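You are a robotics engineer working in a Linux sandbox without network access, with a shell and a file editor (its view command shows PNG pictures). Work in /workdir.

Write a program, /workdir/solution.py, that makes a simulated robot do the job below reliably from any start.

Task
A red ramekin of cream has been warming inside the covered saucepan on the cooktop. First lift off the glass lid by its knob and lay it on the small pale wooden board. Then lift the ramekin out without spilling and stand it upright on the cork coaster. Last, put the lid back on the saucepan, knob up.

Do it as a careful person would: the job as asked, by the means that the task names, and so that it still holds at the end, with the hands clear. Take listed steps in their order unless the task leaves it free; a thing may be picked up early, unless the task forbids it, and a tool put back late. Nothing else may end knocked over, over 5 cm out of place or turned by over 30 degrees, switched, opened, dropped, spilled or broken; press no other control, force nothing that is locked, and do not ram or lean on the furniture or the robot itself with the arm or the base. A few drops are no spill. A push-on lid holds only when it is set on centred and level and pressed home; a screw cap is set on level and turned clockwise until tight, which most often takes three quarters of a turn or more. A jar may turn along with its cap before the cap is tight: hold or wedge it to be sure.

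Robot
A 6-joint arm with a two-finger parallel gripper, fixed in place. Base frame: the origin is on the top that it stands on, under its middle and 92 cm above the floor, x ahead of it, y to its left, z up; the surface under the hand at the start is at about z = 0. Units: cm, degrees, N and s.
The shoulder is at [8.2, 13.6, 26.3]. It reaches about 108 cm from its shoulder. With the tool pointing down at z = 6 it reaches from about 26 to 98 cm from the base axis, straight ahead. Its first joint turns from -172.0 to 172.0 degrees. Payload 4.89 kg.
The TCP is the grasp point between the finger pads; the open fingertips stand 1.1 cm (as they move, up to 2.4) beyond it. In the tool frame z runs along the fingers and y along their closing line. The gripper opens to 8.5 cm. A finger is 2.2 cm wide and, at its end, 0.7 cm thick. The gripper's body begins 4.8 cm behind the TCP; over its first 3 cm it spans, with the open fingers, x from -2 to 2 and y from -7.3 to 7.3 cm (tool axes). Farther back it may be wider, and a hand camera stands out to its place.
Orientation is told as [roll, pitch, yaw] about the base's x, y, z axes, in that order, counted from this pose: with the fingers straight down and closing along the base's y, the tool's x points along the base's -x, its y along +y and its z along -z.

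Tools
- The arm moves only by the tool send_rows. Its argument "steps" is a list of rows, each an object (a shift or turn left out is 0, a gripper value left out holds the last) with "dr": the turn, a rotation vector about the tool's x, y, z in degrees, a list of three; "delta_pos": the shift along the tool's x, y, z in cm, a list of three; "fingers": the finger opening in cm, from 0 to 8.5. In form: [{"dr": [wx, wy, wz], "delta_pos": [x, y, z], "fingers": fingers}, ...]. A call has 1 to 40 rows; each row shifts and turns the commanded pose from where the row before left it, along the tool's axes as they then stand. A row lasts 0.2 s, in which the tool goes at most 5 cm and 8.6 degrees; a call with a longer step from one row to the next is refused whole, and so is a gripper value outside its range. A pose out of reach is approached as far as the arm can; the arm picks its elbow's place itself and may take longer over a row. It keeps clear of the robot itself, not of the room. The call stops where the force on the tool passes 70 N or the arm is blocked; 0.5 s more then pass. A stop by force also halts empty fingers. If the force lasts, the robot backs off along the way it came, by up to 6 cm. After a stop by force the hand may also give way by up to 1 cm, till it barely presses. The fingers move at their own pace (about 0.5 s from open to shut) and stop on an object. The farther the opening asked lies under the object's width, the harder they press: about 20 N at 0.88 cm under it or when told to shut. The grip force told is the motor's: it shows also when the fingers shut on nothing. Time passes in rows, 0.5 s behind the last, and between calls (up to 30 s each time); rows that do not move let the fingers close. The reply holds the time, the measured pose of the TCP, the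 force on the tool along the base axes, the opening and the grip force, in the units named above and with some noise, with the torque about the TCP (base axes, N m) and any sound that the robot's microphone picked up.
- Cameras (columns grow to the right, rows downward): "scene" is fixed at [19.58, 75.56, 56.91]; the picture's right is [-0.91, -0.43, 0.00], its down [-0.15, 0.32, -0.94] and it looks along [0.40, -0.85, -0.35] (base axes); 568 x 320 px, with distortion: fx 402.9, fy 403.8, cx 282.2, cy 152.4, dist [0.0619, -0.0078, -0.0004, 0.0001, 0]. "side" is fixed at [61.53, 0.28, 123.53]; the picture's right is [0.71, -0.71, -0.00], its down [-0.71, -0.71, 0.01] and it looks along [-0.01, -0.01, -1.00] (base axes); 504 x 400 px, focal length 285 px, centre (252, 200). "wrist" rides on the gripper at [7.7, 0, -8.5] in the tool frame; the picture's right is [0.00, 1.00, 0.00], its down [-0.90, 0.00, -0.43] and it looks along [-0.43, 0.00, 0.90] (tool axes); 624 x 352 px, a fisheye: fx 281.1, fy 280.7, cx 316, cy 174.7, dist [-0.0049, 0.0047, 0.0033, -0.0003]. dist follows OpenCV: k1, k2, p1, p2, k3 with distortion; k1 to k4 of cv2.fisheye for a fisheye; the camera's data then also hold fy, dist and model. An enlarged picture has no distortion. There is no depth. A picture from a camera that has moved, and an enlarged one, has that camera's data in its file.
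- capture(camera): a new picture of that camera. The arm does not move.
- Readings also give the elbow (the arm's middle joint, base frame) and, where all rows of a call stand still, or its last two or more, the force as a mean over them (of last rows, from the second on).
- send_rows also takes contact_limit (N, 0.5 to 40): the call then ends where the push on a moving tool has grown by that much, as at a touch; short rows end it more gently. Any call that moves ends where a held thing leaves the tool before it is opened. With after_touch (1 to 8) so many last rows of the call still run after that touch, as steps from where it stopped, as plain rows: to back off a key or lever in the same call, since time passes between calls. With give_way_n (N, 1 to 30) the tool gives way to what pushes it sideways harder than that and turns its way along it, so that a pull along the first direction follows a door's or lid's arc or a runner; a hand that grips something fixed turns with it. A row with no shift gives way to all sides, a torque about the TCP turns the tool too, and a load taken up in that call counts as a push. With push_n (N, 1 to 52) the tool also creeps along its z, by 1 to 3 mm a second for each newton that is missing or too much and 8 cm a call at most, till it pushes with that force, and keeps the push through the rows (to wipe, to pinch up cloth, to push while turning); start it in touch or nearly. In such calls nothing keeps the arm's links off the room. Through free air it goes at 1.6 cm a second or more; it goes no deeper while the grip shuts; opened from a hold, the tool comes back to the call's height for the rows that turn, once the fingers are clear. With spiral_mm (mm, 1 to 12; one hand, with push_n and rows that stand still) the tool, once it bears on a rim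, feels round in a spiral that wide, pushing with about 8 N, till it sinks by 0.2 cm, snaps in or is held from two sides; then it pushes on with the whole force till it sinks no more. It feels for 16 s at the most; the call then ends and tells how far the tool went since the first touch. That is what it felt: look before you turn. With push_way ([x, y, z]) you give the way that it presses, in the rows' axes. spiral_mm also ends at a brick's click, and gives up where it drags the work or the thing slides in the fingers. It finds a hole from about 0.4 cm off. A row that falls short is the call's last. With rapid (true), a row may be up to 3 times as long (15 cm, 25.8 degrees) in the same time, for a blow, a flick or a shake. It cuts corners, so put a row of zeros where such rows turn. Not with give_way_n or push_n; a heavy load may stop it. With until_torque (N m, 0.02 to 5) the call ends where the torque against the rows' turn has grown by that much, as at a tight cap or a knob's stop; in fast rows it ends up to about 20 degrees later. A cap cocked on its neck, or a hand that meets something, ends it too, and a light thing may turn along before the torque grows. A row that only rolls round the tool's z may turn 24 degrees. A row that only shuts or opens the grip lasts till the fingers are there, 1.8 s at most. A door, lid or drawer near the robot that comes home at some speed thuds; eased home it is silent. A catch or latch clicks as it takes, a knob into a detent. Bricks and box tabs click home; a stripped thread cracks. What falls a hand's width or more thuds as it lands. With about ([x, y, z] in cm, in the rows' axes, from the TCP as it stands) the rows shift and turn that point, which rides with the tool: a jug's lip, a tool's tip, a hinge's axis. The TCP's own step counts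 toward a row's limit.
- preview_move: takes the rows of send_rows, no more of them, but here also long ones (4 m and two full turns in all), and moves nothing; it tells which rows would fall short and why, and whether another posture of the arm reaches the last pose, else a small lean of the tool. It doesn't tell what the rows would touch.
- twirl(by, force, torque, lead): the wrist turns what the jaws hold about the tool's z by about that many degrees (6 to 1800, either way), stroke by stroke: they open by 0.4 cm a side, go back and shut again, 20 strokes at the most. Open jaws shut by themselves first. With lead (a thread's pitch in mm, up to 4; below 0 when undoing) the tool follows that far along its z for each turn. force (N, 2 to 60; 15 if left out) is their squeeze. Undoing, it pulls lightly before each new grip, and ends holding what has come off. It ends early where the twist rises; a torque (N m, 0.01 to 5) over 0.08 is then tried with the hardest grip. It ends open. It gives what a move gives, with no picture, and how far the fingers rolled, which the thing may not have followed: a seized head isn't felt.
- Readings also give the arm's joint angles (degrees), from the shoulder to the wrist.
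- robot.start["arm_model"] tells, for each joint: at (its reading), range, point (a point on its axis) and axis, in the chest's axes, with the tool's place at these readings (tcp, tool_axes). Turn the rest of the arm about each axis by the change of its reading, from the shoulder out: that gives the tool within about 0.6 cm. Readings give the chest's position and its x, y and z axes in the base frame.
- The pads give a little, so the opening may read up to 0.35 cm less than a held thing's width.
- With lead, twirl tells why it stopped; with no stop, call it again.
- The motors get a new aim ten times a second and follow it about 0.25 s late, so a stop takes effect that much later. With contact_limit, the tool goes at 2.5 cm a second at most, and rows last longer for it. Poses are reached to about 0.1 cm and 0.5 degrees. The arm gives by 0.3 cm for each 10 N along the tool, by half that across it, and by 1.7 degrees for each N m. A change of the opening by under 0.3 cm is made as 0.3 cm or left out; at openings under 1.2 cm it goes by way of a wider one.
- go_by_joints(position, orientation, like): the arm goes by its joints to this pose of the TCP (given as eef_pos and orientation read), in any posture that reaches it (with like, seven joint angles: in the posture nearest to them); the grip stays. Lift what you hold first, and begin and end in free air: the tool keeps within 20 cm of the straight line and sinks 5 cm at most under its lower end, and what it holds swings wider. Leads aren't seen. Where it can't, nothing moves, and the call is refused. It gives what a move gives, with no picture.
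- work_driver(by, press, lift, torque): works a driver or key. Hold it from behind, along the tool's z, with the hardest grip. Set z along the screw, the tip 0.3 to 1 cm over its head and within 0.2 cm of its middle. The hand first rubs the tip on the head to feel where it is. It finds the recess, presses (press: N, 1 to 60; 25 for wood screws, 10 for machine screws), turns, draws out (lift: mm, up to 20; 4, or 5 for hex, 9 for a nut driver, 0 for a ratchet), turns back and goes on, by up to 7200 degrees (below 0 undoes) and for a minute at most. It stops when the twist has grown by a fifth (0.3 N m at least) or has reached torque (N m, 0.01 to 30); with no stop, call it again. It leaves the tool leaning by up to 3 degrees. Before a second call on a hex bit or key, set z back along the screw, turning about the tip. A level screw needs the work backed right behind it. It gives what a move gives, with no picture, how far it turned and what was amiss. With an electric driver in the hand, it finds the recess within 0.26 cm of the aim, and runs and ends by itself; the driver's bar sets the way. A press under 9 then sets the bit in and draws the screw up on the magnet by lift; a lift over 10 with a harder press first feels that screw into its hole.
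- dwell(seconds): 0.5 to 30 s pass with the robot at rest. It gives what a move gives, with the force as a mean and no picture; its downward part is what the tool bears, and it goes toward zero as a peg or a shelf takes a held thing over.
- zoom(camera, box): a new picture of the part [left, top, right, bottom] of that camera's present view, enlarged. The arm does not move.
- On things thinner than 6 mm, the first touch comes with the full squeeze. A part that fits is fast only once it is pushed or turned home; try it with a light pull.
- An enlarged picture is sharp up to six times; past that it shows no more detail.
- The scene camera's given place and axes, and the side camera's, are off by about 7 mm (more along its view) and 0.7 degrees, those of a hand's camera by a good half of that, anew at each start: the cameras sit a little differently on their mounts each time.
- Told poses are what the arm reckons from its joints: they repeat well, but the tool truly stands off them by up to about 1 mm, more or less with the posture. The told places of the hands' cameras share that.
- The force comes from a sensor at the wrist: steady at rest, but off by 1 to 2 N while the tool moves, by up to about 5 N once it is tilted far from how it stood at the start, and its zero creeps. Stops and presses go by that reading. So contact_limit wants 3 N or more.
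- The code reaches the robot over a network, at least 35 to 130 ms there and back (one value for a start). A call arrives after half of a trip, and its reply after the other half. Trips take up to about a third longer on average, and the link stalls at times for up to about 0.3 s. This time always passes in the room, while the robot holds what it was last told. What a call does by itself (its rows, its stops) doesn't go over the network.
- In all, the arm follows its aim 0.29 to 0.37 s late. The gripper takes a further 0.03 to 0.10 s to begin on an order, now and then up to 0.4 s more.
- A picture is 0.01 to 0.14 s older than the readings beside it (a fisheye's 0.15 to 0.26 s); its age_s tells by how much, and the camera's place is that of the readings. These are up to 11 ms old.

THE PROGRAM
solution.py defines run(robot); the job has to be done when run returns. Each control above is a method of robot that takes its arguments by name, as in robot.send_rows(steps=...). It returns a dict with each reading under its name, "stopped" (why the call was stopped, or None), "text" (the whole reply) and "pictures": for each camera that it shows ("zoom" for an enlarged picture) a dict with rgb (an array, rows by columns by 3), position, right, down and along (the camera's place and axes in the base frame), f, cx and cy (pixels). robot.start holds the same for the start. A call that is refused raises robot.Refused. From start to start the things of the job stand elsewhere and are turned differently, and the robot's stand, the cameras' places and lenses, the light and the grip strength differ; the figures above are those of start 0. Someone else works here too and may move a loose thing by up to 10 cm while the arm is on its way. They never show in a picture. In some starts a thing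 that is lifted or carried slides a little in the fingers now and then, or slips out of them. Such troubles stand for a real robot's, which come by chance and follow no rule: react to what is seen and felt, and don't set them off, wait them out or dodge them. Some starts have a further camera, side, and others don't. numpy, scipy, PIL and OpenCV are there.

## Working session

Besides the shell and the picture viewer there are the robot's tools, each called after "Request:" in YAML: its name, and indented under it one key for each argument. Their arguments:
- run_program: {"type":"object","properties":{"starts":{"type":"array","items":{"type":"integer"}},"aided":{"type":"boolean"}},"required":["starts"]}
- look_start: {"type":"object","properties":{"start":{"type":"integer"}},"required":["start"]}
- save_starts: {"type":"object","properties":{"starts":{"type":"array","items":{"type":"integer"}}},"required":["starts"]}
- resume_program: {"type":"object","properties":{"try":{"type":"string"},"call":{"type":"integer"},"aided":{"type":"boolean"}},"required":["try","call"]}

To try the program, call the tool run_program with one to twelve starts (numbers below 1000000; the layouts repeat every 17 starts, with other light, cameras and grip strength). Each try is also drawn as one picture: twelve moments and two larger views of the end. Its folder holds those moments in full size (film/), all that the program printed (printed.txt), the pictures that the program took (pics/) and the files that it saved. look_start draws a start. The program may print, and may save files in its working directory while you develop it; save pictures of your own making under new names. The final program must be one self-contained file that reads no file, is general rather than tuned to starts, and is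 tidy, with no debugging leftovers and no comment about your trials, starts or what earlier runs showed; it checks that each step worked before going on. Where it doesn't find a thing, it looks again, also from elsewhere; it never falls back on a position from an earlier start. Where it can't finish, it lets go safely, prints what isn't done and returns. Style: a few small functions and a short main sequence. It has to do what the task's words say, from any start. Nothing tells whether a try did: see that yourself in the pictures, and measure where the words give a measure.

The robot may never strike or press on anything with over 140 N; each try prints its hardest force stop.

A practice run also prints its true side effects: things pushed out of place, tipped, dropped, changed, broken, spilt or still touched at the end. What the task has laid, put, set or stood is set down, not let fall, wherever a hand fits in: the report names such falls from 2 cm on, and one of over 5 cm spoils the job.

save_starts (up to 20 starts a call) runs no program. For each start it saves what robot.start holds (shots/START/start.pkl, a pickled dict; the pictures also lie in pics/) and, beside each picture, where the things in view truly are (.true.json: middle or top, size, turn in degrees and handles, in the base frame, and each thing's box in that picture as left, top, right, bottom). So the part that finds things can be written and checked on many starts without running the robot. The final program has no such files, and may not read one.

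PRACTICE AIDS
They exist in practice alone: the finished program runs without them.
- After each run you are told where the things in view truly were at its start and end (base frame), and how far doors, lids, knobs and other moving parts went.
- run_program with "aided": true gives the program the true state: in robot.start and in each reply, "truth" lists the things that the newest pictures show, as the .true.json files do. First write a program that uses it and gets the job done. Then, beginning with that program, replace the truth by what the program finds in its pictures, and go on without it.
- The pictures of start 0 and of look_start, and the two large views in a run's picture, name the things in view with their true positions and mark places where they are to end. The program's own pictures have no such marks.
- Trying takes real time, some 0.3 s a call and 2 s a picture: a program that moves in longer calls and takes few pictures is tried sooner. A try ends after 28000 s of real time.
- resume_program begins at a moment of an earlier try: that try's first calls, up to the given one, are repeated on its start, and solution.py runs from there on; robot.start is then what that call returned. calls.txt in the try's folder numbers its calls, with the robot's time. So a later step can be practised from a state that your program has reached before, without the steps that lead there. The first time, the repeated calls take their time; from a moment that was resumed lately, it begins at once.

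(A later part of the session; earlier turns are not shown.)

View /workdir/runs/044_start5105/film.png

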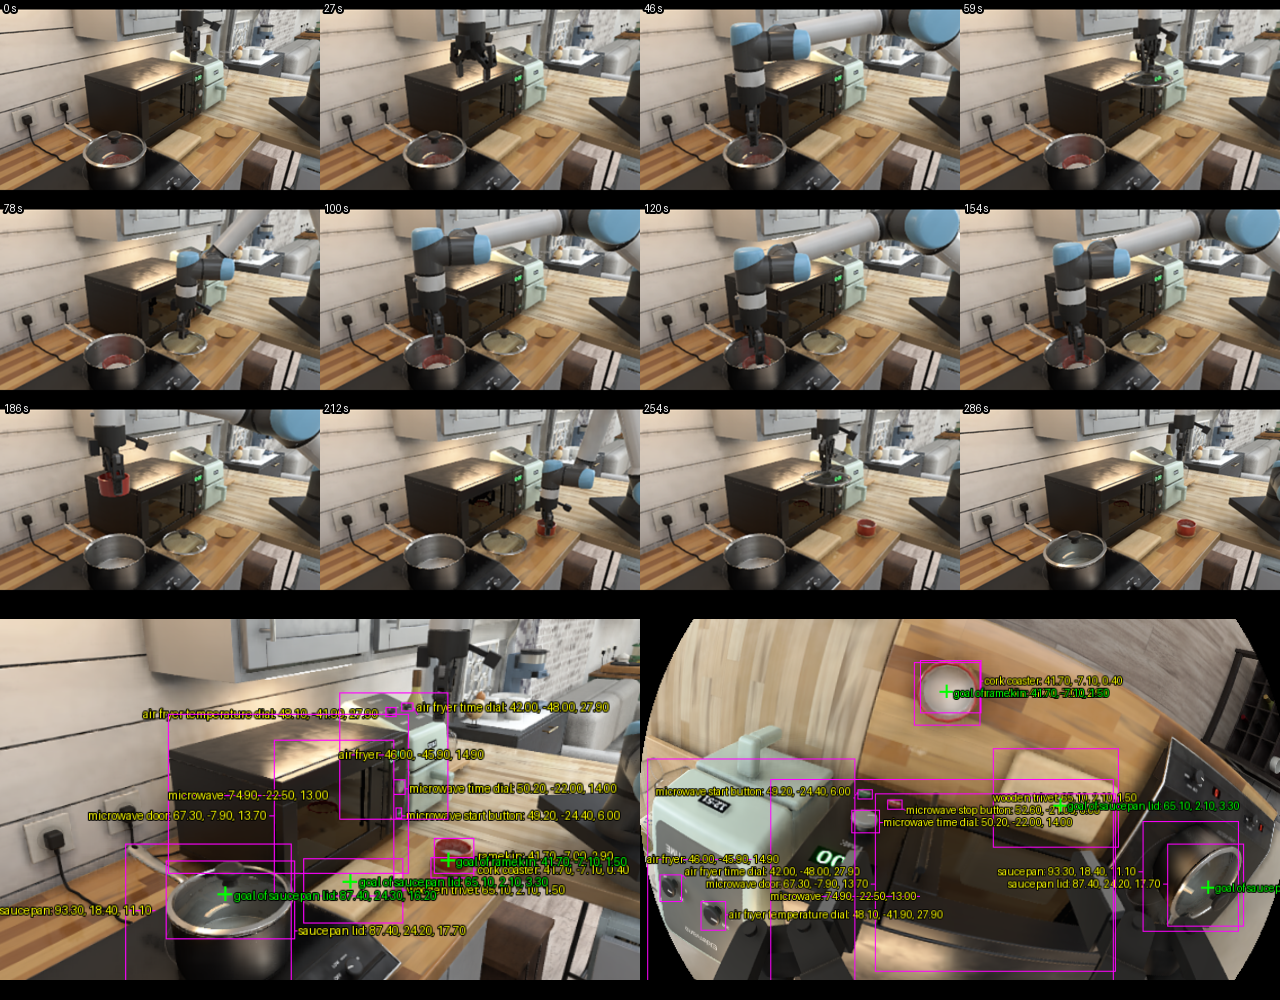

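View /workdir/runs/044_start5115/film.png

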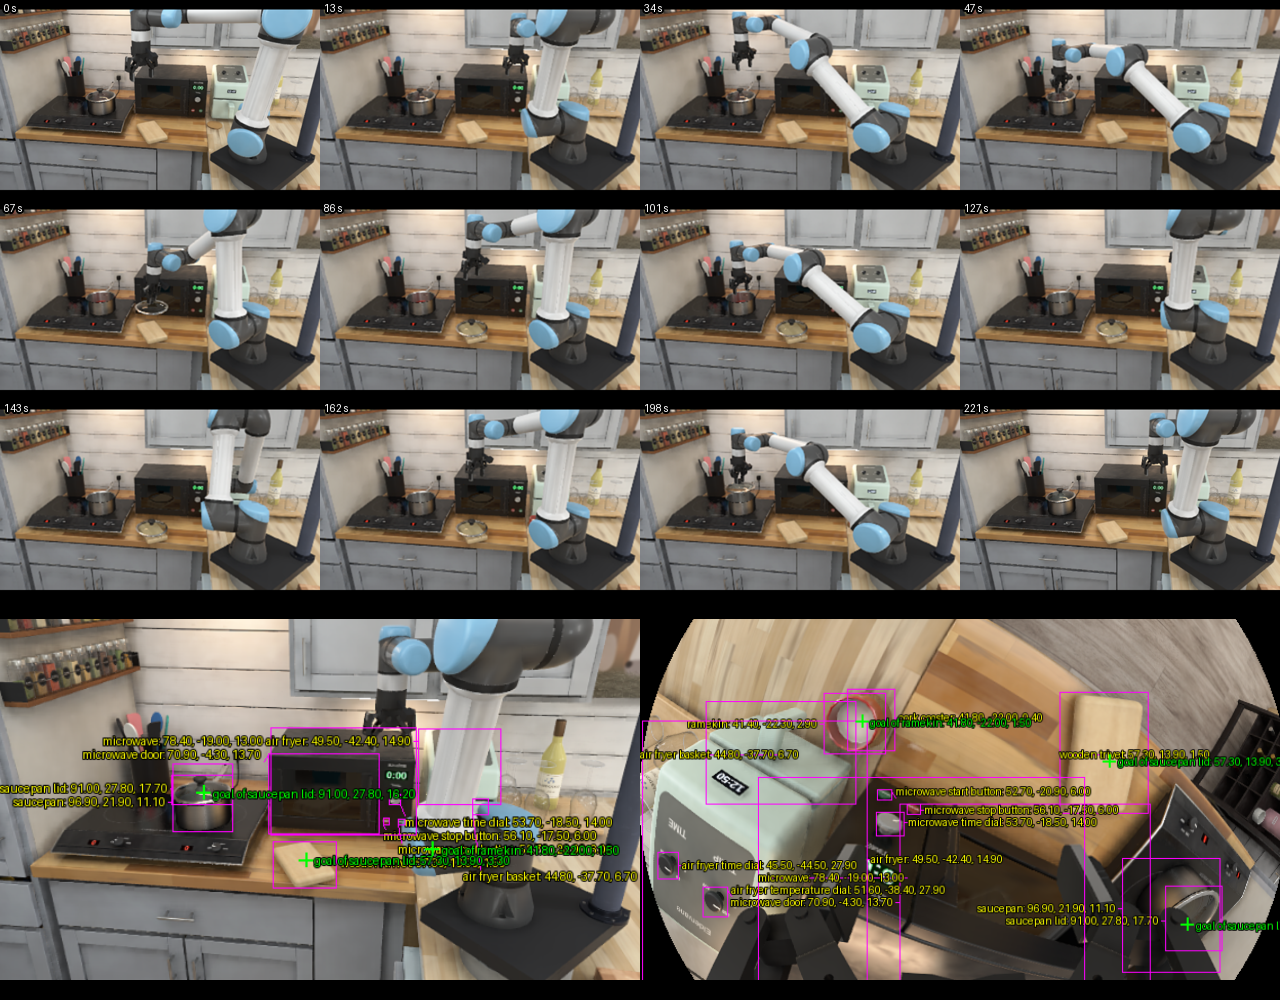

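Request:
run_program:
  starts: [5100,5101,5102,5103,5104,18731,64209,205877,391006,547120,733915,926448]

```text
start 5100: the program ran to its end; ended at 219 s after 95 calls; force stops 0; side effects: none; picture: runs/045_start5100/film.png
truly, at the start (base frame, cm): saucepan lid middle [91.0, 20.8, 17.7], turned -45.0 degrees; wooden trivet middle [51.3, -10.7, 1.5], turned -168.0 degrees; ramekin middle [91.0, 20.8, 8.8], turned -45.0 degrees; cork coaster middle [33.8, -26.9, 0.4], turned 179.0 degrees; saucepan middle [96.9, 14.9, 11.1], turned -45.0 degrees; microwave time dial middle [53.7, -25.6, 14.0], turned to 0.0 degrees (shut 0.0, open 240.0); microwave door middle [70.9, -11.4, 13.7], turned to 0.0 degrees (shut 0.0, open 95.0); microwave stop button middle [56.1, -24.5, 6.0], slid to -0.0 (shut 0.0, open 0.3); air fryer temperature dial middle [51.6, -45.5, 27.9], turned to 0.0 degrees (shut 0.0, open 180.0)
truly, at the end (base frame, cm): saucepan lid middle [90.9, 20.9, 17.8], turned -45.0 degrees; wooden trivet middle [51.3, -10.7, 1.5], turned -168.0 degrees; ramekin middle [33.7, -26.7, 2.9], turned -103.0 degrees; cork coaster middle [33.8, -26.9, 0.4], turned 179.0 degrees; saucepan middle [96.8, 14.9, 11.1], turned -45.0 degrees; microwave time dial middle [53.7, -25.6, 14.0], turned to 0.0 degrees (shut 0.0, open 240.0); microwave door middle [70.9, -11.4, 13.7], turned to 0.0 degrees (shut 0.0, open 95.0); microwave stop button middle [56.1, -24.5, 6.0], slid to -0.0 (shut 0.0, open 0.3); microwave start button middle [52.7, -27.9, 6.0], slid to -0.0 (shut 0.0, open 0.3); air fryer temperature dial middle [51.6, -45.5, 27.9], turned to 0.0 degrees (shut 0.0, open 180.0); microwave middle [78.4, -26.1, 13.0], turned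 -135.0 degrees; air fryer time dial middle [45.5, -51.6, 27.9], turned to 0.0 degrees (shut 0.0, open 180.0)
truly, parts that move: microwave time dial turns from 0 (shut) to 240 (open) degrees: 0 at the start, 0 to 0 on the way, 0 at the end; microwave door turns from 0 (shut) to 95 (open) degrees: 0 at the start, 0 to 0 on the way, 0 at the end; microwave stop button slides from 0 (shut) to 3 (open) mm: -0 at the start, -0 to -0 on the way, -0 at the end; air fryer temperature dial turns from 0 (shut) to 180 (open) degrees: 0 at the start, 0 to 0 on the way, 0 at the end; microwave start button slides from 0 (shut) to 3 (open) mm: -0 at the start, -0 to -0 on the way, -0 at the end; air fryer time dial turns from 0 (shut) to 180 (open) degrees: 0 at the start, 0 to 0 on the way, 0 at the end; air fryer basket slides from 0 (shut) to 190 (open) mm: 0 at the start, 0 to 0 on the way, 0 at the end; right cooktop dial turns from 0 (shut) to 150 (open) degrees: 0 at the start, 0 to 0 on the way, 0 at the end
Done: lay the lid on the board.
Done: stand the ramekin on the coaster.
Done: put the lid back on the saucepan.

start 5101: the program ran to its end; ended at 243 s after 106 calls; force stops 0; side effects: none; picture: runs/045_start5101/film.png
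truly, at the start (base frame, cm): saucepan lid middle [91.0, 20.7, 17.7], turned -45.0 degrees; wooden trivet middle [64.4, -4.0, 1.5], turned -137.0 degrees; ramekin middle [91.0, 20.7, 8.8], turned -45.0 degrees; cork coaster middle [46.3, -3.5, 0.4], turned 144.0 degrees; saucepan middle [96.9, 14.8, 11.1], turned -45.0 degrees; right cooktop dial middle [73.7, 25.3, 5.5], turned to 0.0 degrees (shut 0.0, open 150.0)
truly, at the end (base frame, cm): saucepan lid middle [91.1, 20.7, 17.8], turned -52.0 degrees; wooden trivet middle [64.4, -4.1, 1.5], turned -137.0 degrees; ramekin middle [46.3, -3.6, 2.9], turned -61.0 degrees; cork coaster middle [46.3, -3.5, 0.4], turned 144.0 degrees; saucepan middle [96.9, 14.8, 11.1], turned -45.0 degrees; microwave time dial middle [53.7, -25.6, 14.0], turned to 0.0 degrees (shut 0.0, open 240.0); microwave door middle [70.9, -11.4, 13.7], turned to 0.0 degrees (shut 0.0, open 95.0); microwave stop button middle [56.1, -24.6, 6.0], slid to -0.0 (shut 0.0, open 0.3); microwave start button middle [52.7, -28.0, 6.0], slid to -0.0 (shut 0.0, open 0.3); air fryer temperature dial middle [51.6, -45.5, 27.9], turned to 0.0 degrees (shut 0.0, open 180.0); microwave middle [78.4, -26.1, 13.0], turned -135.0 degrees; air fryer time dial middle [45.5, -51.6, 27.9], turned to 0.0 degrees (shut 0.0, open 180.0)
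truly, parts that move: right cooktop dial turns from 0 (shut) to 150 (open) degrees: 0 at the start, 0 to 0 on the way, 0 at the end; microwave time dial turns from 0 (shut) to 240 (open) degrees: 0 at the start, 0 to 0 on the way, 0 at the end; microwave door turns from 0 (shut) to 95 (open) degrees: 0 at the start, 0 to 0 on the way, 0 at the end; microwave stop button slides from 0 (shut) to 3 (open) mm: -0 at the start, -0 to -0 on the way, -0 at the end; microwave start button slides from 0 (shut) to 3 (open) mm: -0 at the start, -0 to -0 on the way, -0 at the end; air fryer temperature dial turns from 0 (shut) to 180 (open) degrees: 0 at the start, 0 to 0 on the way, 0 at the end; air fryer time dial turns from 0 (shut) to 180 (open) degrees: 0 at the start, 0 to 0 on the way, 0 at the end; left cooktop dial turns from 0 (shut) to 150 (open) degrees: 0 at the start, 0 to 0 on the way, 0 at the end
Done: lay the lid on the board.
Done: stand the ramekin on the coaster.
Setback: the lid slipped out of the fingers.
Done: put the lid back on the saucepan.

start 5102: the program ran to its end; ended at 236 s after 101 calls; force stops 0; side effects: none; picture: runs/045_start5102/film.png
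truly, at the start (base frame, cm): saucepan lid middle [91.0, 20.8, 17.7], turned -45.0 degrees; wooden trivet middle [61.2, 0.0, 1.5], turned 142.0 degrees; ramekin middle [91.0, 20.8, 8.8], turned -45.0 degrees; cork coaster middle [36.2, -21.2, 0.4], turned 71.0 degrees; saucepan middle [96.9, 14.9, 11.1], turned -45.0 degrees; microwave time dial middle [53.7, -25.6, 14.0], turned to 0.0 degrees (shut 0.0, open 240.0); microwave door middle [70.9, -11.4, 13.7], turned to 0.0 degrees (shut 0.0, open 95.0); microwave stop button middle [56.1, -24.5, 6.0], slid to -0.0 (shut 0.0, open 0.3); microwave start button middle [52.7, -27.9, 6.0], slid to -0.0 (shut 0.0, open 0.3); microwave middle [78.4, -26.1, 13.0], turned -135.0 degrees; air fryer temperature dial middle [51.6, -45.5, 27.9], turned to 0.0 degrees (shut 0.0, open 180.0); side plate middle [91.1, -32.3, 43.6], turned -69.0 degrees; air fryer time dial middle [45.5, -51.6, 27.9], turned to 0.0 degrees (shut 0.0, open 180.0); air fryer middle [49.5, -49.5, 14.9], turned -135.0 degrees; drinking glass middle [58.5, -54.9, 47.9], turned -145.0 degrees; air fryer basket middle [44.8, -44.7, 6.7], slid to 0.0 (shut 0.0, open 19.0)
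truly, at the end (base frame, cm): saucepan lid middle [91.0, 20.6, 17.8], turned -47.0 degrees; wooden trivet middle [61.2, 0.0, 1.5], turned 142.0 degrees; ramekin middle [35.8, -21.3, 2.9], turned -87.0 degrees; cork coaster middle [36.2, -21.2, 0.4], turned 71.0 degrees; saucepan middle [96.9, 14.9, 11.1], turned -45.0 degrees; microwave time dial middle [53.7, -25.6, 14.0], turned to 0.0 degrees (shut 0.0, open 240.0); microwave door middle [70.9, -11.4, 13.7], turned to 0.0 degrees (shut 0.0, open 95.0); microwave stop button middle [56.1, -24.5, 6.0], slid to -0.0 (shut 0.0, open 0.3); microwave start button middle [52.7, -27.9, 6.0], slid to -0.0 (shut 0.0, open 0.3); air fryer temperature dial middle [51.6, -45.5, 27.9], turned to 0.0 degrees (shut 0.0, open 180.0); microwave middle [78.4, -26.1, 13.0], turned -135.0 degrees; air fryer time dial middle [45.5, -51.6, 27.9], turned to 0.0 degrees (shut 0.0, open 180.0); air fryer middle [49.5, -49.5, 14.9], turned -135.0 degrees; air fryer basket middle [44.8, -44.7, 6.7], slid to 0.0 (shut 0.0, open 19.0)
truly, parts that move: microwave time dial turns from 0 (shut) to 240 (open) degrees: 0 at the start, 0 to 0 on the way, 0 at the end; microwave door turns from 0 (shut) to 95 (open) degrees: 0 at the start, 0 to 0 on the way, 0 at the end; microwave stop button slides from 0 (shut) to 3 (open) mm: -0 at the start, -0 to -0 on the way, -0 at the end; microwave start button slides from 0 (shut) to 3 (open) mm: -0 at the start, -0 to -0 on the way, -0 at the end; air fryer temperature dial turns from 0 (shut) to 180 (open) degrees: 0 at the start, 0 to 0 on the way, 0 at the end; air fryer time dial turns from 0 (shut) to 180 (open) degrees: 0 at the start, 0 to 0 on the way, 0 at the end; air fryer basket slides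 from 0 (shut) to 190 (open) mm: 0 at the start, 0 to 0 on the way, 0 at the end; right cooktop dial turns from 0 (shut) to 150 (open) degrees: 0 at the start, 0 to 0 on the way, 0 at the end
Done: lay the lid on the board.
Done: stand the ramekin on the coaster.
Done: put the lid back on the saucepan.

start 5103: the program ran to its end; ended at 230 s after 101 calls; force stops 0; side effects: none; picture: runs/045_start5103/film.png
truly, at the start (base frame, cm): saucepan lid middle [87.4, 24.3, 17.7], turned -45.0 degrees; wooden trivet middle [59.8, 5.5, 1.5], turned 118.0 degrees; ramekin middle [87.4, 24.3, 8.8], turned -45.0 degrees; cork coaster middle [36.2, -16.7, 0.4], turned 170.0 degrees; saucepan middle [93.3, 18.4, 11.1], turned -45.0 degrees
truly, at the end (base frame, cm): saucepan lid middle [87.5, 24.2, 17.8], turned -45.0 degrees; wooden trivet middle [59.8, 5.5, 1.5], turned 118.0 degrees; ramekin middle [35.9, -16.9, 2.9], turned -91.0 degrees; cork coaster middle [36.2, -16.7, 0.4], turned 170.0 degrees; saucepan middle [93.3, 18.4, 11.1], turned -45.0 degrees; microwave time dial middle [50.2, -22.0, 14.0], turned to 0.0 degrees (shut 0.0, open 240.0); microwave door middle [67.3, -7.9, 13.7], turned to 0.0 degrees (shut 0.0, open 95.0); microwave stop button middle [52.6, -21.0, 6.0], slid to -0.0 (shut 0.0, open 0.3); microwave start button middle [49.2, -24.4, 6.0], slid to -0.0 (shut 0.0, open 0.3); air fryer temperature dial middle [48.1, -41.9, 27.9], turned to 0.0 degrees (shut 0.0, open 180.0); microwave middle [74.9, -22.5, 13.0], turned -135.0 degrees; air fryer time dial middle [42.0, -48.0, 27.9], turned to 0.0 degrees (shut 0.0, open 180.0); air fryer middle [46.0, -45.9, 14.9], turned -135.0 degrees; air fryer basket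 middle [41.2, -41.2, 6.7], slid to 0.0 (shut 0.0, open 19.0)
truly, parts that move: microwave time dial turns from 0 (shut) to 240 (open) degrees: 0 at the start, 0 to 0 on the way, 0 at the end; microwave door turns from 0 (shut) to 95 (open) degrees: 0 at the start, 0 to 0 on the way, 0 at the end; microwave stop button slides from 0 (shut) to 3 (open) mm: -0 at the start, -0 to -0 on the way, -0 at the end; microwave start button slides from 0 (shut) to 3 (open) mm: -0 at the start, -0 to -0 on the way, -0 at the end; air fryer temperature dial turns from 0 (shut) to 180 (open) degrees: 0 at the start, 0 to 0 on the way, 0 at the end; air fryer time dial turns from 0 (shut) to 180 (open) degrees: 0 at the start, 0 to 0 on the way, 0 at the end; air fryer basket slides from 0 (shut) to 190 (open) mm: 0 at the start, 0 to 0 on the way, 0 at the end; right cooktop dial turns from 0 (shut) to 150 (open) degrees: 0 at the start, 0 to 0 on the way, 0 at the end
Done: lay the lid on the board.
Done: stand the ramekin on the coaster.
Done: put the lid back on the saucepan.

start 5104: the program ran to its end; ended at 224 s after 95 calls; force stops 0; side effects: none; picture: runs/045_start5104/film.png
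truly, at the start (base frame, cm): saucepan lid middle [91.0, 20.8, 17.7], turned -45.0 degrees; wooden trivet middle [65.3, 2.9, 1.5], turned -110.0 degrees; ramekin middle [91.0, 20.8, 8.8], turned -45.0 degrees; cork coaster middle [40.9, -7.6, 0.4], turned 127.0 degrees; saucepan middle [96.9, 14.9, 11.1], turned -45.0 degrees; microwave time dial middle [53.7, -25.6, 14.0], turned to 0.0 degrees (shut 0.0, open 240.0); microwave door middle [70.9, -11.4, 13.7], turned to 0.0 degrees (shut 0.0, open 95.0); microwave stop button middle [56.1, -24.5, 6.0], slid to -0.0 (shut 0.0, open 0.3); microwave start button middle [52.7, -27.9, 6.0], slid to -0.0 (shut 0.0, open 0.3); air fryer temperature dial middle [51.6, -45.5, 27.9], turned to 0.0 degrees (shut 0.0, open 180.0)
truly, at the end (base frame, cm): saucepan lid middle [90.9, 20.7, 17.7], turned -37.0 degrees; wooden trivet middle [65.3, 2.9, 1.5], turned -110.0 degrees; ramekin middle [40.8, -7.7, 2.9], turned -64.0 degrees; cork coaster middle [40.9, -7.6, 0.4], turned 127.0 degrees; saucepan middle [96.9, 14.9, 11.1], turned -45.0 degrees; microwave time dial middle [53.7, -25.6, 14.0], turned to 0.0 degrees (shut 0.0, open 240.0); microwave door middle [70.9, -11.4, 13.7], turned to 0.0 degrees (shut 0.0, open 95.0); microwave stop button middle [56.1, -24.5, 6.0], slid to -0.0 (shut 0.0, open 0.3); microwave start button middle [52.7, -27.9, 6.0], slid to -0.0 (shut 0.0, open 0.3); air fryer temperature dial middle [51.6, -45.5, 27.9], turned to 0.0 degrees (shut 0.0, open 180.0); microwave middle [78.4, -26.1, 13.0], turned -135.0 degrees; air fryer time dial middle [45.5, -51.6, 27.9], turned to 0.0 degrees (shut 0.0, open 180.0)
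truly, parts that move: microwave time dial turns from 0 (shut) to 240 (open) degrees: 0 at the start, 0 to 0 on the way, 0 at the end; microwave door turns from 0 (shut) to 95 (open) degrees: 0 at the start, 0 to 0 on the way, 0 at the end; microwave stop button slides from 0 (shut) to 3 (open) mm: -0 at the start, -0 to -0 on the way, -0 at the end; microwave start button slides from 0 (shut) to 3 (open) mm: -0 at the start, -0 to -0 on the way, -0 at the end; air fryer temperature dial turns from 0 (shut) to 180 (open) degrees: 0 at the start, 0 to 0 on the way, 0 at the end; air fryer time dial turns from 0 (shut) to 180 (open) degrees: 0 at the start, 0 to 0 on the way, 0 at the end; right cooktop dial turns from 0 (shut) to 150 (open) degrees: 0 at the start, 0 to 0 on the way, 0 at the end; left cooktop dial turns from 0 (shut) to 150 (open) degrees: 0 at the start, 0 to 0 on the way, 0 at the end
Done: lay the lid on the board.
Done: stand the ramekin on the coaster.
Done: put the lid back on the saucepan.

start 18731: the program ran to its end; ended at 219 s after 95 calls; force stops 0; side effects: none; picture: runs/045_start18731/film.png
truly, at the start (base frame, cm): saucepan lid middle [91.0, 20.7, 17.7], turned -45.0 degrees; wooden trivet middle [60.5, 0.7, 1.5], turned 124.0 degrees; ramekin middle [91.0, 20.7, 8.8], turned -45.0 degrees; cork coaster middle [52.0, -17.7, 0.4], turned -60.0 degrees; saucepan middle [96.9, 14.8, 11.1], turned -45.0 degrees; right cooktop dial middle [73.7, 25.3, 5.5], turned to 0.0 degrees (shut 0.0, open 150.0)
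truly, at the end (base frame, cm): saucepan lid middle [91.1, 20.7, 17.7], turned -47.0 degrees; wooden trivet middle [60.5, 0.7, 1.5], turned 125.0 degrees; ramekin middle [51.7, -17.8, 2.9], turned -99.0 degrees; cork coaster middle [52.0, -17.7, 0.4], turned -60.0 degrees; saucepan middle [96.9, 14.8, 11.1], turned -45.0 degrees; microwave time dial middle [53.7, -25.6, 14.0], turned to 0.0 degrees (shut 0.0, open 240.0); microwave door middle [70.9, -11.4, 13.7], turned to 0.0 degrees (shut 0.0, open 95.0); microwave stop button middle [56.1, -24.6, 6.0], slid to -0.0 (shut 0.0, open 0.3); microwave start button middle [52.7, -28.0, 6.0], slid to -0.0 (shut 0.0, open 0.3); air fryer temperature dial middle [51.6, -45.5, 27.9], turned to 0.0 degrees (shut 0.0, open 180.0); microwave middle [78.4, -26.1, 13.0], turned -135.0 degrees; air fryer time dial middle [45.5, -51.6, 27.9], turned to 0.0 degrees (shut 0.0, open 180.0)
truly, parts that move: right cooktop dial turns from 0 (shut) to 150 (open) degrees: 0 at the start, 0 to 0 on the way, 0 at the end; microwave time dial turns from 0 (shut) to 240 (open) degrees: 0 at the start, 0 to 0 on the way, 0 at the end; microwave door turns from 0 (shut) to 95 (open) degrees: 0 at the start, 0 to 0 on the way, 0 at the end; microwave stop button slides from 0 (shut) to 3 (open) mm: -0 at the start, -0 to -0 on the way, -0 at the end; microwave start button slides from 0 (shut) to 3 (open) mm: -0 at the start, -0 to -0 on the way, -0 at the end; air fryer temperature dial turns from 0 (shut) to 180 (open) degrees: 0 at the start, 0 to 0 on the way, 0 at the end; air fryer time dial turns from 0 (shut) to 180 (open) degrees: 0 at the start, 0 to 0 on the way, 0 at the end; air fryer basket slides from 0 (shut) to 190 (open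) mm: 0 at the start, 0 to 0 on the way, 0 at the end
Done: lay the lid on the board.
Done: stand the ramekin on the coaster.
Done: put the lid back on the saucepan.

start 64209: the program ran to its end; ended at 223 s after 95 calls; force stops 0; side effects: none; picture: runs/045_start64209/film.png
truly, at the start (base frame, cm): saucepan lid middle [91.0, 20.8, 17.7], turned -45.0 degrees; wooden trivet middle [51.3, -10.7, 1.5], turned -168.0 degrees; ramekin middle [91.0, 20.8, 8.8], turned -45.0 degrees; cork coaster middle [33.8, -26.9, 0.4], turned 179.0 degrees; saucepan middle [96.9, 14.9, 11.1], turned -45.0 degrees; microwave door middle [70.9, -11.4, 13.7], turned to 0.0 degrees (shut 0.0, open 95.0); right cooktop dial middle [73.7, 25.3, 5.5], turned to 0.0 degrees (shut 0.0, open 150.0)
truly, at the end (base frame, cm): saucepan lid middle [90.9, 20.8, 17.7], turned -46.0 degrees; wooden trivet middle [51.3, -10.7, 1.5], turned -168.0 degrees; ramekin middle [33.6, -26.8, 2.9], turned -99.0 degrees; cork coaster middle [33.8, -26.9, 0.4], turned 179.0 degrees; saucepan middle [96.9, 14.9, 11.1], turned -45.0 degrees; microwave time dial middle [53.7, -25.6, 14.0], turned to 0.0 degrees (shut 0.0, open 240.0); microwave door middle [70.9, -11.4, 13.7], turned to 0.0 degrees (shut 0.0, open 95.0); microwave stop button middle [56.1, -24.5, 6.0], slid to -0.0 (shut 0.0, open 0.3); microwave start button middle [52.7, -27.9, 6.0], slid to -0.0 (shut 0.0, open 0.3); air fryer temperature dial middle [51.6, -45.5, 27.9], turned to 0.0 degrees (shut 0.0, open 180.0); microwave middle [78.4, -26.1, 13.0], turned -135.0 degrees; air fryer time dial middle [45.5, -51.6, 27.9], turned to 0.0 degrees (shut 0.0, open 180.0)
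truly, parts that move: microwave door turns from 0 (shut) to 95 (open) degrees: 0 at the start, 0 to 0 on the way, 0 at the end; right cooktop dial turns from 0 (shut) to 150 (open) degrees: 0 at the start, 0 to 0 on the way, 0 at the end; microwave time dial turns from 0 (shut) to 240 (open) degrees: 0 at the start, 0 to 0 on the way, 0 at the end; microwave stop button slides from 0 (shut) to 3 (open) mm: -0 at the start, -0 to -0 on the way, -0 at the end; microwave start button slides from 0 (shut) to 3 (open) mm: -0 at the start, -0 to -0 on the way, -0 at the end; air fryer temperature dial turns from 0 (shut) to 180 (open) degrees: 0 at the start, 0 to 0 on the way, 0 at the end; air fryer time dial turns from 0 (shut) to 180 (open) degrees: 0 at the start, 0 to 0 on the way, 0 at the end; air fryer basket slides from 0 (shut) to 190 (open) mm: 0 at the start, 0 to 0 on the way, 0 at the end
Done: lay the lid on the board.
Done: stand the ramekin on the coaster.
Done: put the lid back on the saucepan.

start 205877: the program ran to its end; ended at 228 s after 101 calls; force stops 0; side effects: none; picture: runs/045_start205877/film.png
truly, at the start (base frame, cm): saucepan lid middle [91.0, 20.7, 17.7], turned -45.0 degrees; wooden trivet middle [59.1, 8.8, 1.5], turned -137.0 degrees; ramekin middle [91.0, 20.7, 8.8], turned -45.0 degrees; cork coaster middle [41.2, -14.0, 0.4], turned 115.0 degrees; saucepan middle [96.9, 14.8, 11.1], turned -45.0 degrees
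truly, at the end (base frame, cm): saucepan lid middle [90.9, 20.7, 17.8], turned -45.0 degrees; wooden trivet middle [59.1, 8.8, 1.5], turned -137.0 degrees; ramekin middle [41.1, -14.1, 2.9], turned -80.0 degrees; cork coaster middle [41.2, -14.0, 0.4], turned 115.0 degrees; saucepan middle [96.9, 14.8, 11.1], turned -45.0 degrees; microwave time dial middle [53.7, -25.6, 14.0], turned to 0.0 degrees (shut 0.0, open 240.0); microwave door middle [70.9, -11.4, 13.7], turned to 0.0 degrees (shut 0.0, open 95.0); microwave stop button middle [56.1, -24.6, 6.0], slid to -0.0 (shut 0.0, open 0.3); microwave start button middle [52.7, -28.0, 6.0], slid to -0.0 (shut 0.0, open 0.3); air fryer temperature dial middle [51.6, -45.5, 27.9], turned to 0.0 degrees (shut 0.0, open 180.0); microwave middle [78.4, -26.1, 13.0], turned -135.0 degrees; air fryer time dial middle [45.5, -51.6, 27.9], turned to 0.0 degrees (shut 0.0, open 180.0)
truly, parts that move: microwave time dial turns from 0 (shut) to 240 (open) degrees: 0 at the start, 0 to 0 on the way, 0 at the end; microwave door turns from 0 (shut) to 95 (open) degrees: 0 at the start, 0 to 0 on the way, 0 at the end; microwave stop button slides from 0 (shut) to 3 (open) mm: -0 at the start, -0 to -0 on the way, -0 at the end; microwave start button slides from 0 (shut) to 3 (open) mm: -0 at the start, -0 to -0 on the way, -0 at the end; air fryer temperature dial turns from 0 (shut) to 180 (open) degrees: 0 at the start, 0 to 0 on the way, 0 at the end; air fryer time dial turns from 0 (shut) to 180 (open) degrees: 0 at the start, 0 to 0 on the way, 0 at the end; air fryer basket slides from 0 (shut) to 190 (open) mm: 0 at the start, 0 to 0 on the way, 0 at the end; right cooktop dial turns from 0 (shut) to 150 (open) degrees: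 0 at the start, 0 to 0 on the way, 0 at the end
Done: lay the lid on the board.
Done: stand the ramekin on the coaster.
Done: put the lid back on the saucepan.

start 391006: the program ran to its end; ended at 231 s after 95 calls; force stops 0; side effects: none; picture: runs/045_start391006/film.png
truly, at the start (base frame, cm): saucepan lid middle [98.1, 13.7, 17.7], turned -45.0 degrees; wooden trivet middle [72.4, -3.5, 1.5], turned -122.0 degrees; ramekin middle [98.0, 13.7, 8.8], turned -45.0 degrees; cork coaster middle [33.4, -21.1, 0.4], turned 123.0 degrees; saucepan middle [103.9, 7.8, 11.1], turned -45.0 degrees
truly, at the end (base frame, cm): saucepan lid middle [98.0, 13.7, 17.7], turned -43.0 degrees; wooden trivet middle [72.4, -3.5, 1.5], turned -122.0 degrees; ramekin middle [33.2, -20.9, 2.9], turned -119.0 degrees; cork coaster middle [33.4, -21.1, 0.4], turned 123.0 degrees; saucepan middle [103.9, 7.8, 11.1], turned -45.0 degrees; microwave time dial middle [60.8, -32.6, 14.0], turned to 0.0 degrees (shut 0.0, open 240.0); microwave door middle [77.9, -18.5, 13.7], turned to 0.0 degrees (shut 0.0, open 95.0); microwave stop button middle [63.2, -31.6, 6.0], slid to -0.0 (shut 0.0, open 0.3); microwave start button middle [59.8, -35.0, 6.0], slid to -0.0 (shut 0.0, open 0.3)
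truly, parts that move: microwave time dial turns from 0 (shut) to 240 (open) degrees: 0 at the start, 0 to 0 on the way, 0 at the end; microwave door turns from 0 (shut) to 95 (open) degrees: 0 at the start, 0 to 0 on the way, 0 at the end; microwave stop button slides from 0 (shut) to 3 (open) mm: -0 at the start, -0 to -0 on the way, -0 at the end; microwave start button slides from 0 (shut) to 3 (open) mm: -0 at the start, -0 to -0 on the way, -0 at the end; air fryer temperature dial turns from 0 (shut) to 180 (open) degrees: 0 at the start, 0 to 0 on the way, 0 at the end; right cooktop dial turns from 0 (shut) to 150 (open) degrees: 0 at the start, 0 to 0 on the way, 0 at the end; left cooktop dial turns from 0 (shut) to 150 (open) degrees: 0 at the start, 0 to 0 on the way, 0 at the end; towel drawer slides from 0 (shut) to 410 (open) mm: 0 at the start, 0 to 0 on the way, 0 at the end
Done: lay the lid on the board.
Done: stand the ramekin on the coaster.
Done: put the lid back on the saucepan.

start 547120: the program ran to its end; ended at 227 s after 101 calls; force stops 0; side effects: none; picture: runs/045_start547120/film.png
truly, at the start (base frame, cm): saucepan lid middle [91.0, 20.8, 17.7], turned -45.0 degrees; wooden trivet middle [55.3, -2.4, 1.5], turned 96.0 degrees; ramekin middle [91.0, 20.8, 8.8], turned -45.0 degrees; cork coaster middle [43.0, -21.2, 0.4], turned 22.0 degrees; saucepan middle [96.9, 14.9, 11.1], turned -45.0 degrees; microwave time dial middle [53.7, -25.6, 14.0], turned to 0.0 degrees (shut 0.0, open 240.0); air fryer temperature dial middle [51.6, -45.5, 27.9], turned to 0.0 degrees (shut 0.0, open 180.0); microwave start button middle [52.7, -27.9, 6.0], slid to -0.0 (shut 0.0, open 0.3); microwave stop button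 middle [56.1, -24.5, 6.0], slid to -0.0 (shut 0.0, open 0.3); microwave door middle [70.9, -11.4, 13.7], turned to 0.0 degrees (shut 0.0, open 95.0); air fryer time dial middle [45.5, -51.6, 27.9], turned to 0.0 degrees (shut 0.0, open 180.0); air fryer middle [49.5, -49.5, 14.9], turned -135.0 degrees; air fryer basket middle [44.8, -44.7, 6.7], slid to 0.0 (shut 0.0, open 19.0)
truly, at the end (base frame, cm): saucepan lid middle [91.0, 20.7, 17.7], turned -47.0 degrees; wooden trivet middle [55.3, -2.4, 1.5], turned 96.0 degrees; ramekin middle [42.8, -21.3, 2.9], turned -83.0 degrees; cork coaster middle [43.0, -21.2, 0.4], turned 22.0 degrees; saucepan middle [96.9, 14.9, 11.1], turned -45.0 degrees; microwave time dial middle [53.7, -25.6, 14.0], turned to 0.0 degrees (shut 0.0, open 240.0); microwave door middle [70.9, -11.4, 13.7], turned to 0.0 degrees (shut 0.0, open 95.0); microwave stop button middle [56.1, -24.5, 6.0], slid to -0.0 (shut 0.0, open 0.3); microwave start button middle [52.7, -27.9, 6.0], slid to -0.0 (shut 0.0, open 0.3); air fryer temperature dial middle [51.6, -45.5, 27.9], turned to 0.0 degrees (shut 0.0, open 180.0); microwave middle [78.4, -26.1, 13.0], turned -135.0 degrees; air fryer time dial middle [45.5, -51.6, 27.9], turned to 0.0 degrees (shut 0.0, open 180.0)
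truly, parts that move: microwave time dial turns from 0 (shut) to 240 (open) degrees: 0 at the start, 0 to 0 on the way, 0 at the end; air fryer temperature dial turns from 0 (shut) to 180 (open) degrees: 0 at the start, 0 to 0 on the way, 0 at the end; microwave start button slides from 0 (shut) to 3 (open) mm: -0 at the start, -0 to -0 on the way, -0 at the end; microwave stop button slides from 0 (shut) to 3 (open) mm: -0 at the start, -0 to -0 on the way, -0 at the end; microwave door turns from 0 (shut) to 95 (open) degrees: 0 at the start, 0 to 0 on the way, 0 at the end; air fryer time dial turns from 0 (shut) to 180 (open) degrees: 0 at the start, 0 to 0 on the way, 0 at the end; air fryer basket slides from 0 (shut) to 190 (open) mm: 0 at the start, 0 to 0 on the way, 0 at the end; right cooktop dial turns from 0 (shut) to 150 (open) degrees: 0 at the start, 0 to 0 on the way, 0 at the end
Done: lay the lid on the board.
Done: stand the ramekin on the coaster.
Done: put the lid back on the saucepan.

start 733915: the program ran to its end; ended at 222 s after 95 calls; force stops 0; side effects: none; picture: runs/045_start733915/film.png
truly, at the start (base frame, cm): saucepan lid middle [91.0, 20.7, 17.7], turned -45.0 degrees; wooden trivet middle [64.6, 1.6, 1.5], turned 98.0 degrees; ramekin middle [91.0, 20.7, 8.8], turned -45.0 degrees; cork coaster middle [34.8, -14.3, 0.4], turned -13.0 degrees; saucepan middle [96.9, 14.8, 11.1], turned -45.0 degrees; right cooktop dial middle [73.7, 25.3, 5.5], turned to 0.0 degrees (shut 0.0, open 150.0)
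truly, at the end (base frame, cm): saucepan lid middle [90.9, 20.6, 17.8], turned -45.0 degrees; wooden trivet middle [64.6, 1.6, 1.5], turned 98.0 degrees; ramekin middle [34.6, -14.3, 2.9], turned -85.0 degrees; cork coaster middle [34.8, -14.3, 0.4], turned -13.0 degrees; saucepan middle [96.9, 14.8, 11.1], turned -45.0 degrees; microwave time dial middle [53.7, -25.6, 14.0], turned to 0.0 degrees (shut 0.0, open 240.0); microwave door middle [70.9, -11.4, 13.7], turned to 0.0 degrees (shut 0.0, open 95.0); microwave stop button middle [56.1, -24.6, 6.0], slid to -0.0 (shut 0.0, open 0.3); microwave start button middle [52.7, -28.0, 6.0], slid to -0.0 (shut 0.0, open 0.3); air fryer temperature dial middle [51.6, -45.5, 27.9], turned to 0.0 degrees (shut 0.0, open 180.0); microwave middle [78.4, -26.1, 13.0], turned -135.0 degrees; air fryer time dial middle [45.5, -51.6, 27.9], turned to 0.0 degrees (shut 0.0, open 180.0)
truly, parts that move: right cooktop dial turns from 0 (shut) to 150 (open) degrees: 0 at the start, 0 to 0 on the way, 0 at the end; microwave time dial turns from 0 (shut) to 240 (open) degrees: 0 at the start, 0 to 0 on the way, 0 at the end; microwave door turns from 0 (shut) to 95 (open) degrees: 0 at the start, 0 to 0 on the way, 0 at the end; microwave stop button slides from 0 (shut) to 3 (open) mm: -0 at the start, -0 to -0 on the way, -0 at the end; microwave start button slides from 0 (shut) to 3 (open) mm: -0 at the start, -0 to -0 on the way, -0 at the end; air fryer temperature dial turns from 0 (shut) to 180 (open) degrees: 0 at the start, 0 to 0 on the way, 0 at the end; air fryer time dial turns from 0 (shut) to 180 (open) degrees: 0 at the start, 0 to 0 on the way, 0 at the end; air fryer basket slides from 0 (shut) to 190 (open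) mm: 0 at the start, 0 to 0 on the way, 0 at the end
Done: lay the lid on the board.
Done: stand the ramekin on the coaster.
Done: put the lid back on the saucepan.

start 926448: the program ran to its end; ended at 216 s after 95 calls; force stops 0; side effects: none; picture: runs/045_start926448/film.png
truly, at the start (base frame, cm): saucepan lid middle [91.0, 20.8, 17.7], turned -45.0 degrees; wooden trivet middle [59.0, 8.9, 1.5], turned -133.0 degrees; ramekin middle [91.0, 20.8, 8.8], turned -45.0 degrees; cork coaster middle [51.9, -14.0, 0.4], turned 40.0 degrees; saucepan middle [96.9, 14.9, 11.1], turned -45.0 degrees; microwave door middle [70.9, -11.4, 13.7], turned to 0.0 degrees (shut 0.0, open 95.0); microwave time dial middle [53.7, -25.6, 14.0], turned to 0.0 degrees (shut 0.0, open 240.0); microwave stop button middle [56.1, -24.5, 6.0], slid to -0.0 (shut 0.0, open 0.3)
truly, at the end (base frame, cm): saucepan lid middle [90.9, 20.8, 17.8], turned -46.0 degrees; wooden trivet middle [59.0, 8.9, 1.5], turned -133.0 degrees; ramekin middle [51.4, -14.1, 2.9], turned -76.0 degrees; cork coaster middle [51.9, -14.0, 0.4], turned 40.0 degrees; saucepan middle [96.9, 14.9, 11.1], turned -45.0 degrees; microwave time dial middle [53.7, -25.6, 14.0], turned to 0.0 degrees (shut 0.0, open 240.0); microwave door middle [70.9, -11.4, 13.7], turned to 0.0 degrees (shut 0.0, open 95.0); microwave stop button middle [56.1, -24.5, 6.0], slid to -0.0 (shut 0.0, open 0.3); microwave start button middle [52.7, -27.9, 6.0], slid to -0.0 (shut 0.0, open 0.3); air fryer temperature dial middle [51.6, -45.5, 27.9], turned to 0.0 degrees (shut 0.0, open 180.0); microwave middle [78.4, -26.1, 13.0], turned -135.0 degrees; air fryer time dial middle [45.5, -51.6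, 27.9], turned to 0.0 degrees (shut 0.0, open 180.0)
truly, parts that move: microwave door turns from 0 (shut) to 95 (open) degrees: 0 at the start, 0 to 0 on the way, 0 at the end; microwave time dial turns from 0 (shut) to 240 (open) degrees: 0 at the start, 0 to 0 on the way, 0 at the end; microwave stop button slides from 0 (shut) to 3 (open) mm: -0 at the start, -0 to -0 on the way, -0 at the end; microwave start button slides from 0 (shut) to 3 (open) mm: -0 at the start, -0 to -0 on the way, -0 at the end; air fryer temperature dial turns from 0 (shut) to 180 (open) degrees: 0 at the start, 0 to 0 on the way, 0 at the end; air fryer time dial turns from 0 (shut) to 180 (open) degrees: 0 at the start, 0 to 0 on the way, 0 at the end; air fryer basket slides from 0 (shut) to 190 (open) mm: 0 at the start, 0 to 0 on the way, 0 at the end; right cooktop dial turns from 0 (shut) to 150 (open) degrees: 0 at the start, 0 to 0 on the way, 0 at the end
Done: lay the lid on the board.
Done: stand the ramekin on the coaster.
Done: put the lid back on the saucepan.
```

```bash
cd /workdir && ls runs/045_start5101 runs/045_start5101/pics | head -60; sed -n 70,95p runs/045_start5101/calls.txt | cut -c1-260; md5sum main.py solution.py
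```

```text
runs/045_start5101:
calls.txt
film
film.png
pics
printed.txt
solution.py

runs/045_start5101/pics:
000_scene.json
000_scene.png
000_side.json
000_side.png
000_wrist.json
000_wrist.png
004_wrist.json
004_wrist.png
006_wrist.json
006_wrist.png
008_wrist.json
008_wrist.png
011_wrist.json
011_wrist.png
013_wrist.json
013_wrist.png
016_wrist.json
016_wrist.png
019_wrist.json
019_wrist.png
021_wrist.json
021_wrist.png
024_wrist.json
024_wrist.png
027_wrist.json
027_wrist.png
033_wrist.json
033_wrist.png
039_wrist.json
039_wrist.png
042_wrist.json
042_wrist.png
046_wrist.json
046_wrist.png
050_wrist.json
050_wrist.png
055_wrist.json
055_wrist.png
058_wrist.json
058_wrist.png
061_wrist.json
061_wrist.png
063_wrist.json
063_wrist.png
070_wrist.json
070_wrist.png
075_wrist.json
075_wrist.png
078_wrist.json
078_wrist.png
082_wrist.json
70 156.0 s send_rows
71 156.0 s capture
72 168.2 s send_rows
73 168.3 s capture
74 170.1 s send_rows
75 173.2 s send_rows
76 174.6 s send_rows
77 176.4 s send_rows
78 177.8 s send_rows
79 179.9 s send_rows
80 182.9 s send_rows
81 184.2 s send_rows
82 184.3 s capture
83 196.4 s send_rows
84 196.5 s capture
85 198.4 s send_rows
86 201.6 s send_rows
87 202.9 s send_rows
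88 205.1 s send_rows
89 205.1 s capture
90 208.0 s send_rows
91 211.0 s send_rows
92 215.3 s send_rows
93 215.4 s capture
94 220.7 s send_rows
95 220.7 s capture
47dead8e86962415ad12726668289997  main.py
47dead8e86962415ad12726668289997  solution.py
```

View /workdir/runs/045_start5101/film.png

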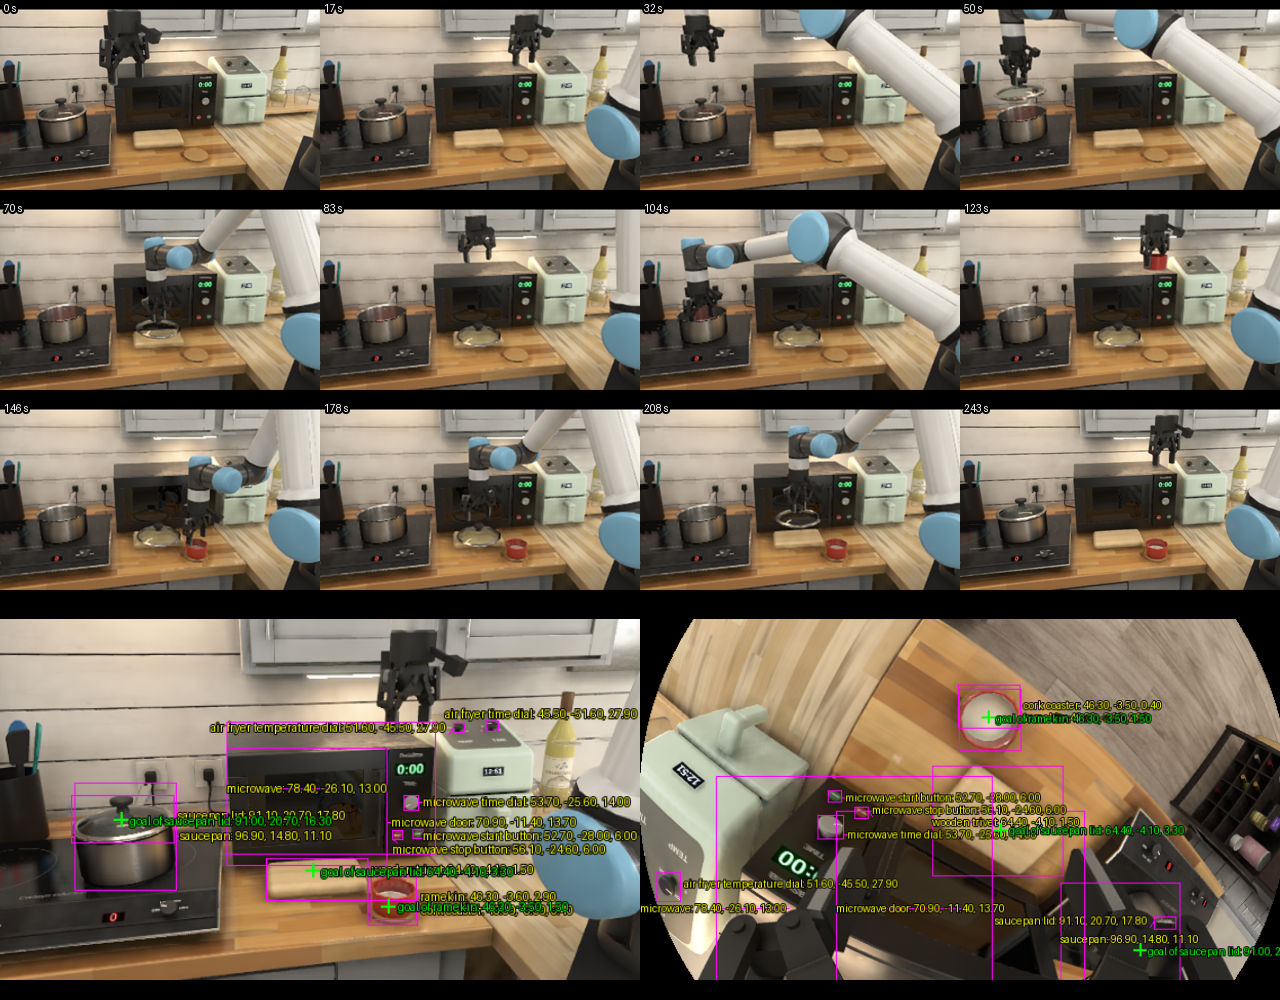

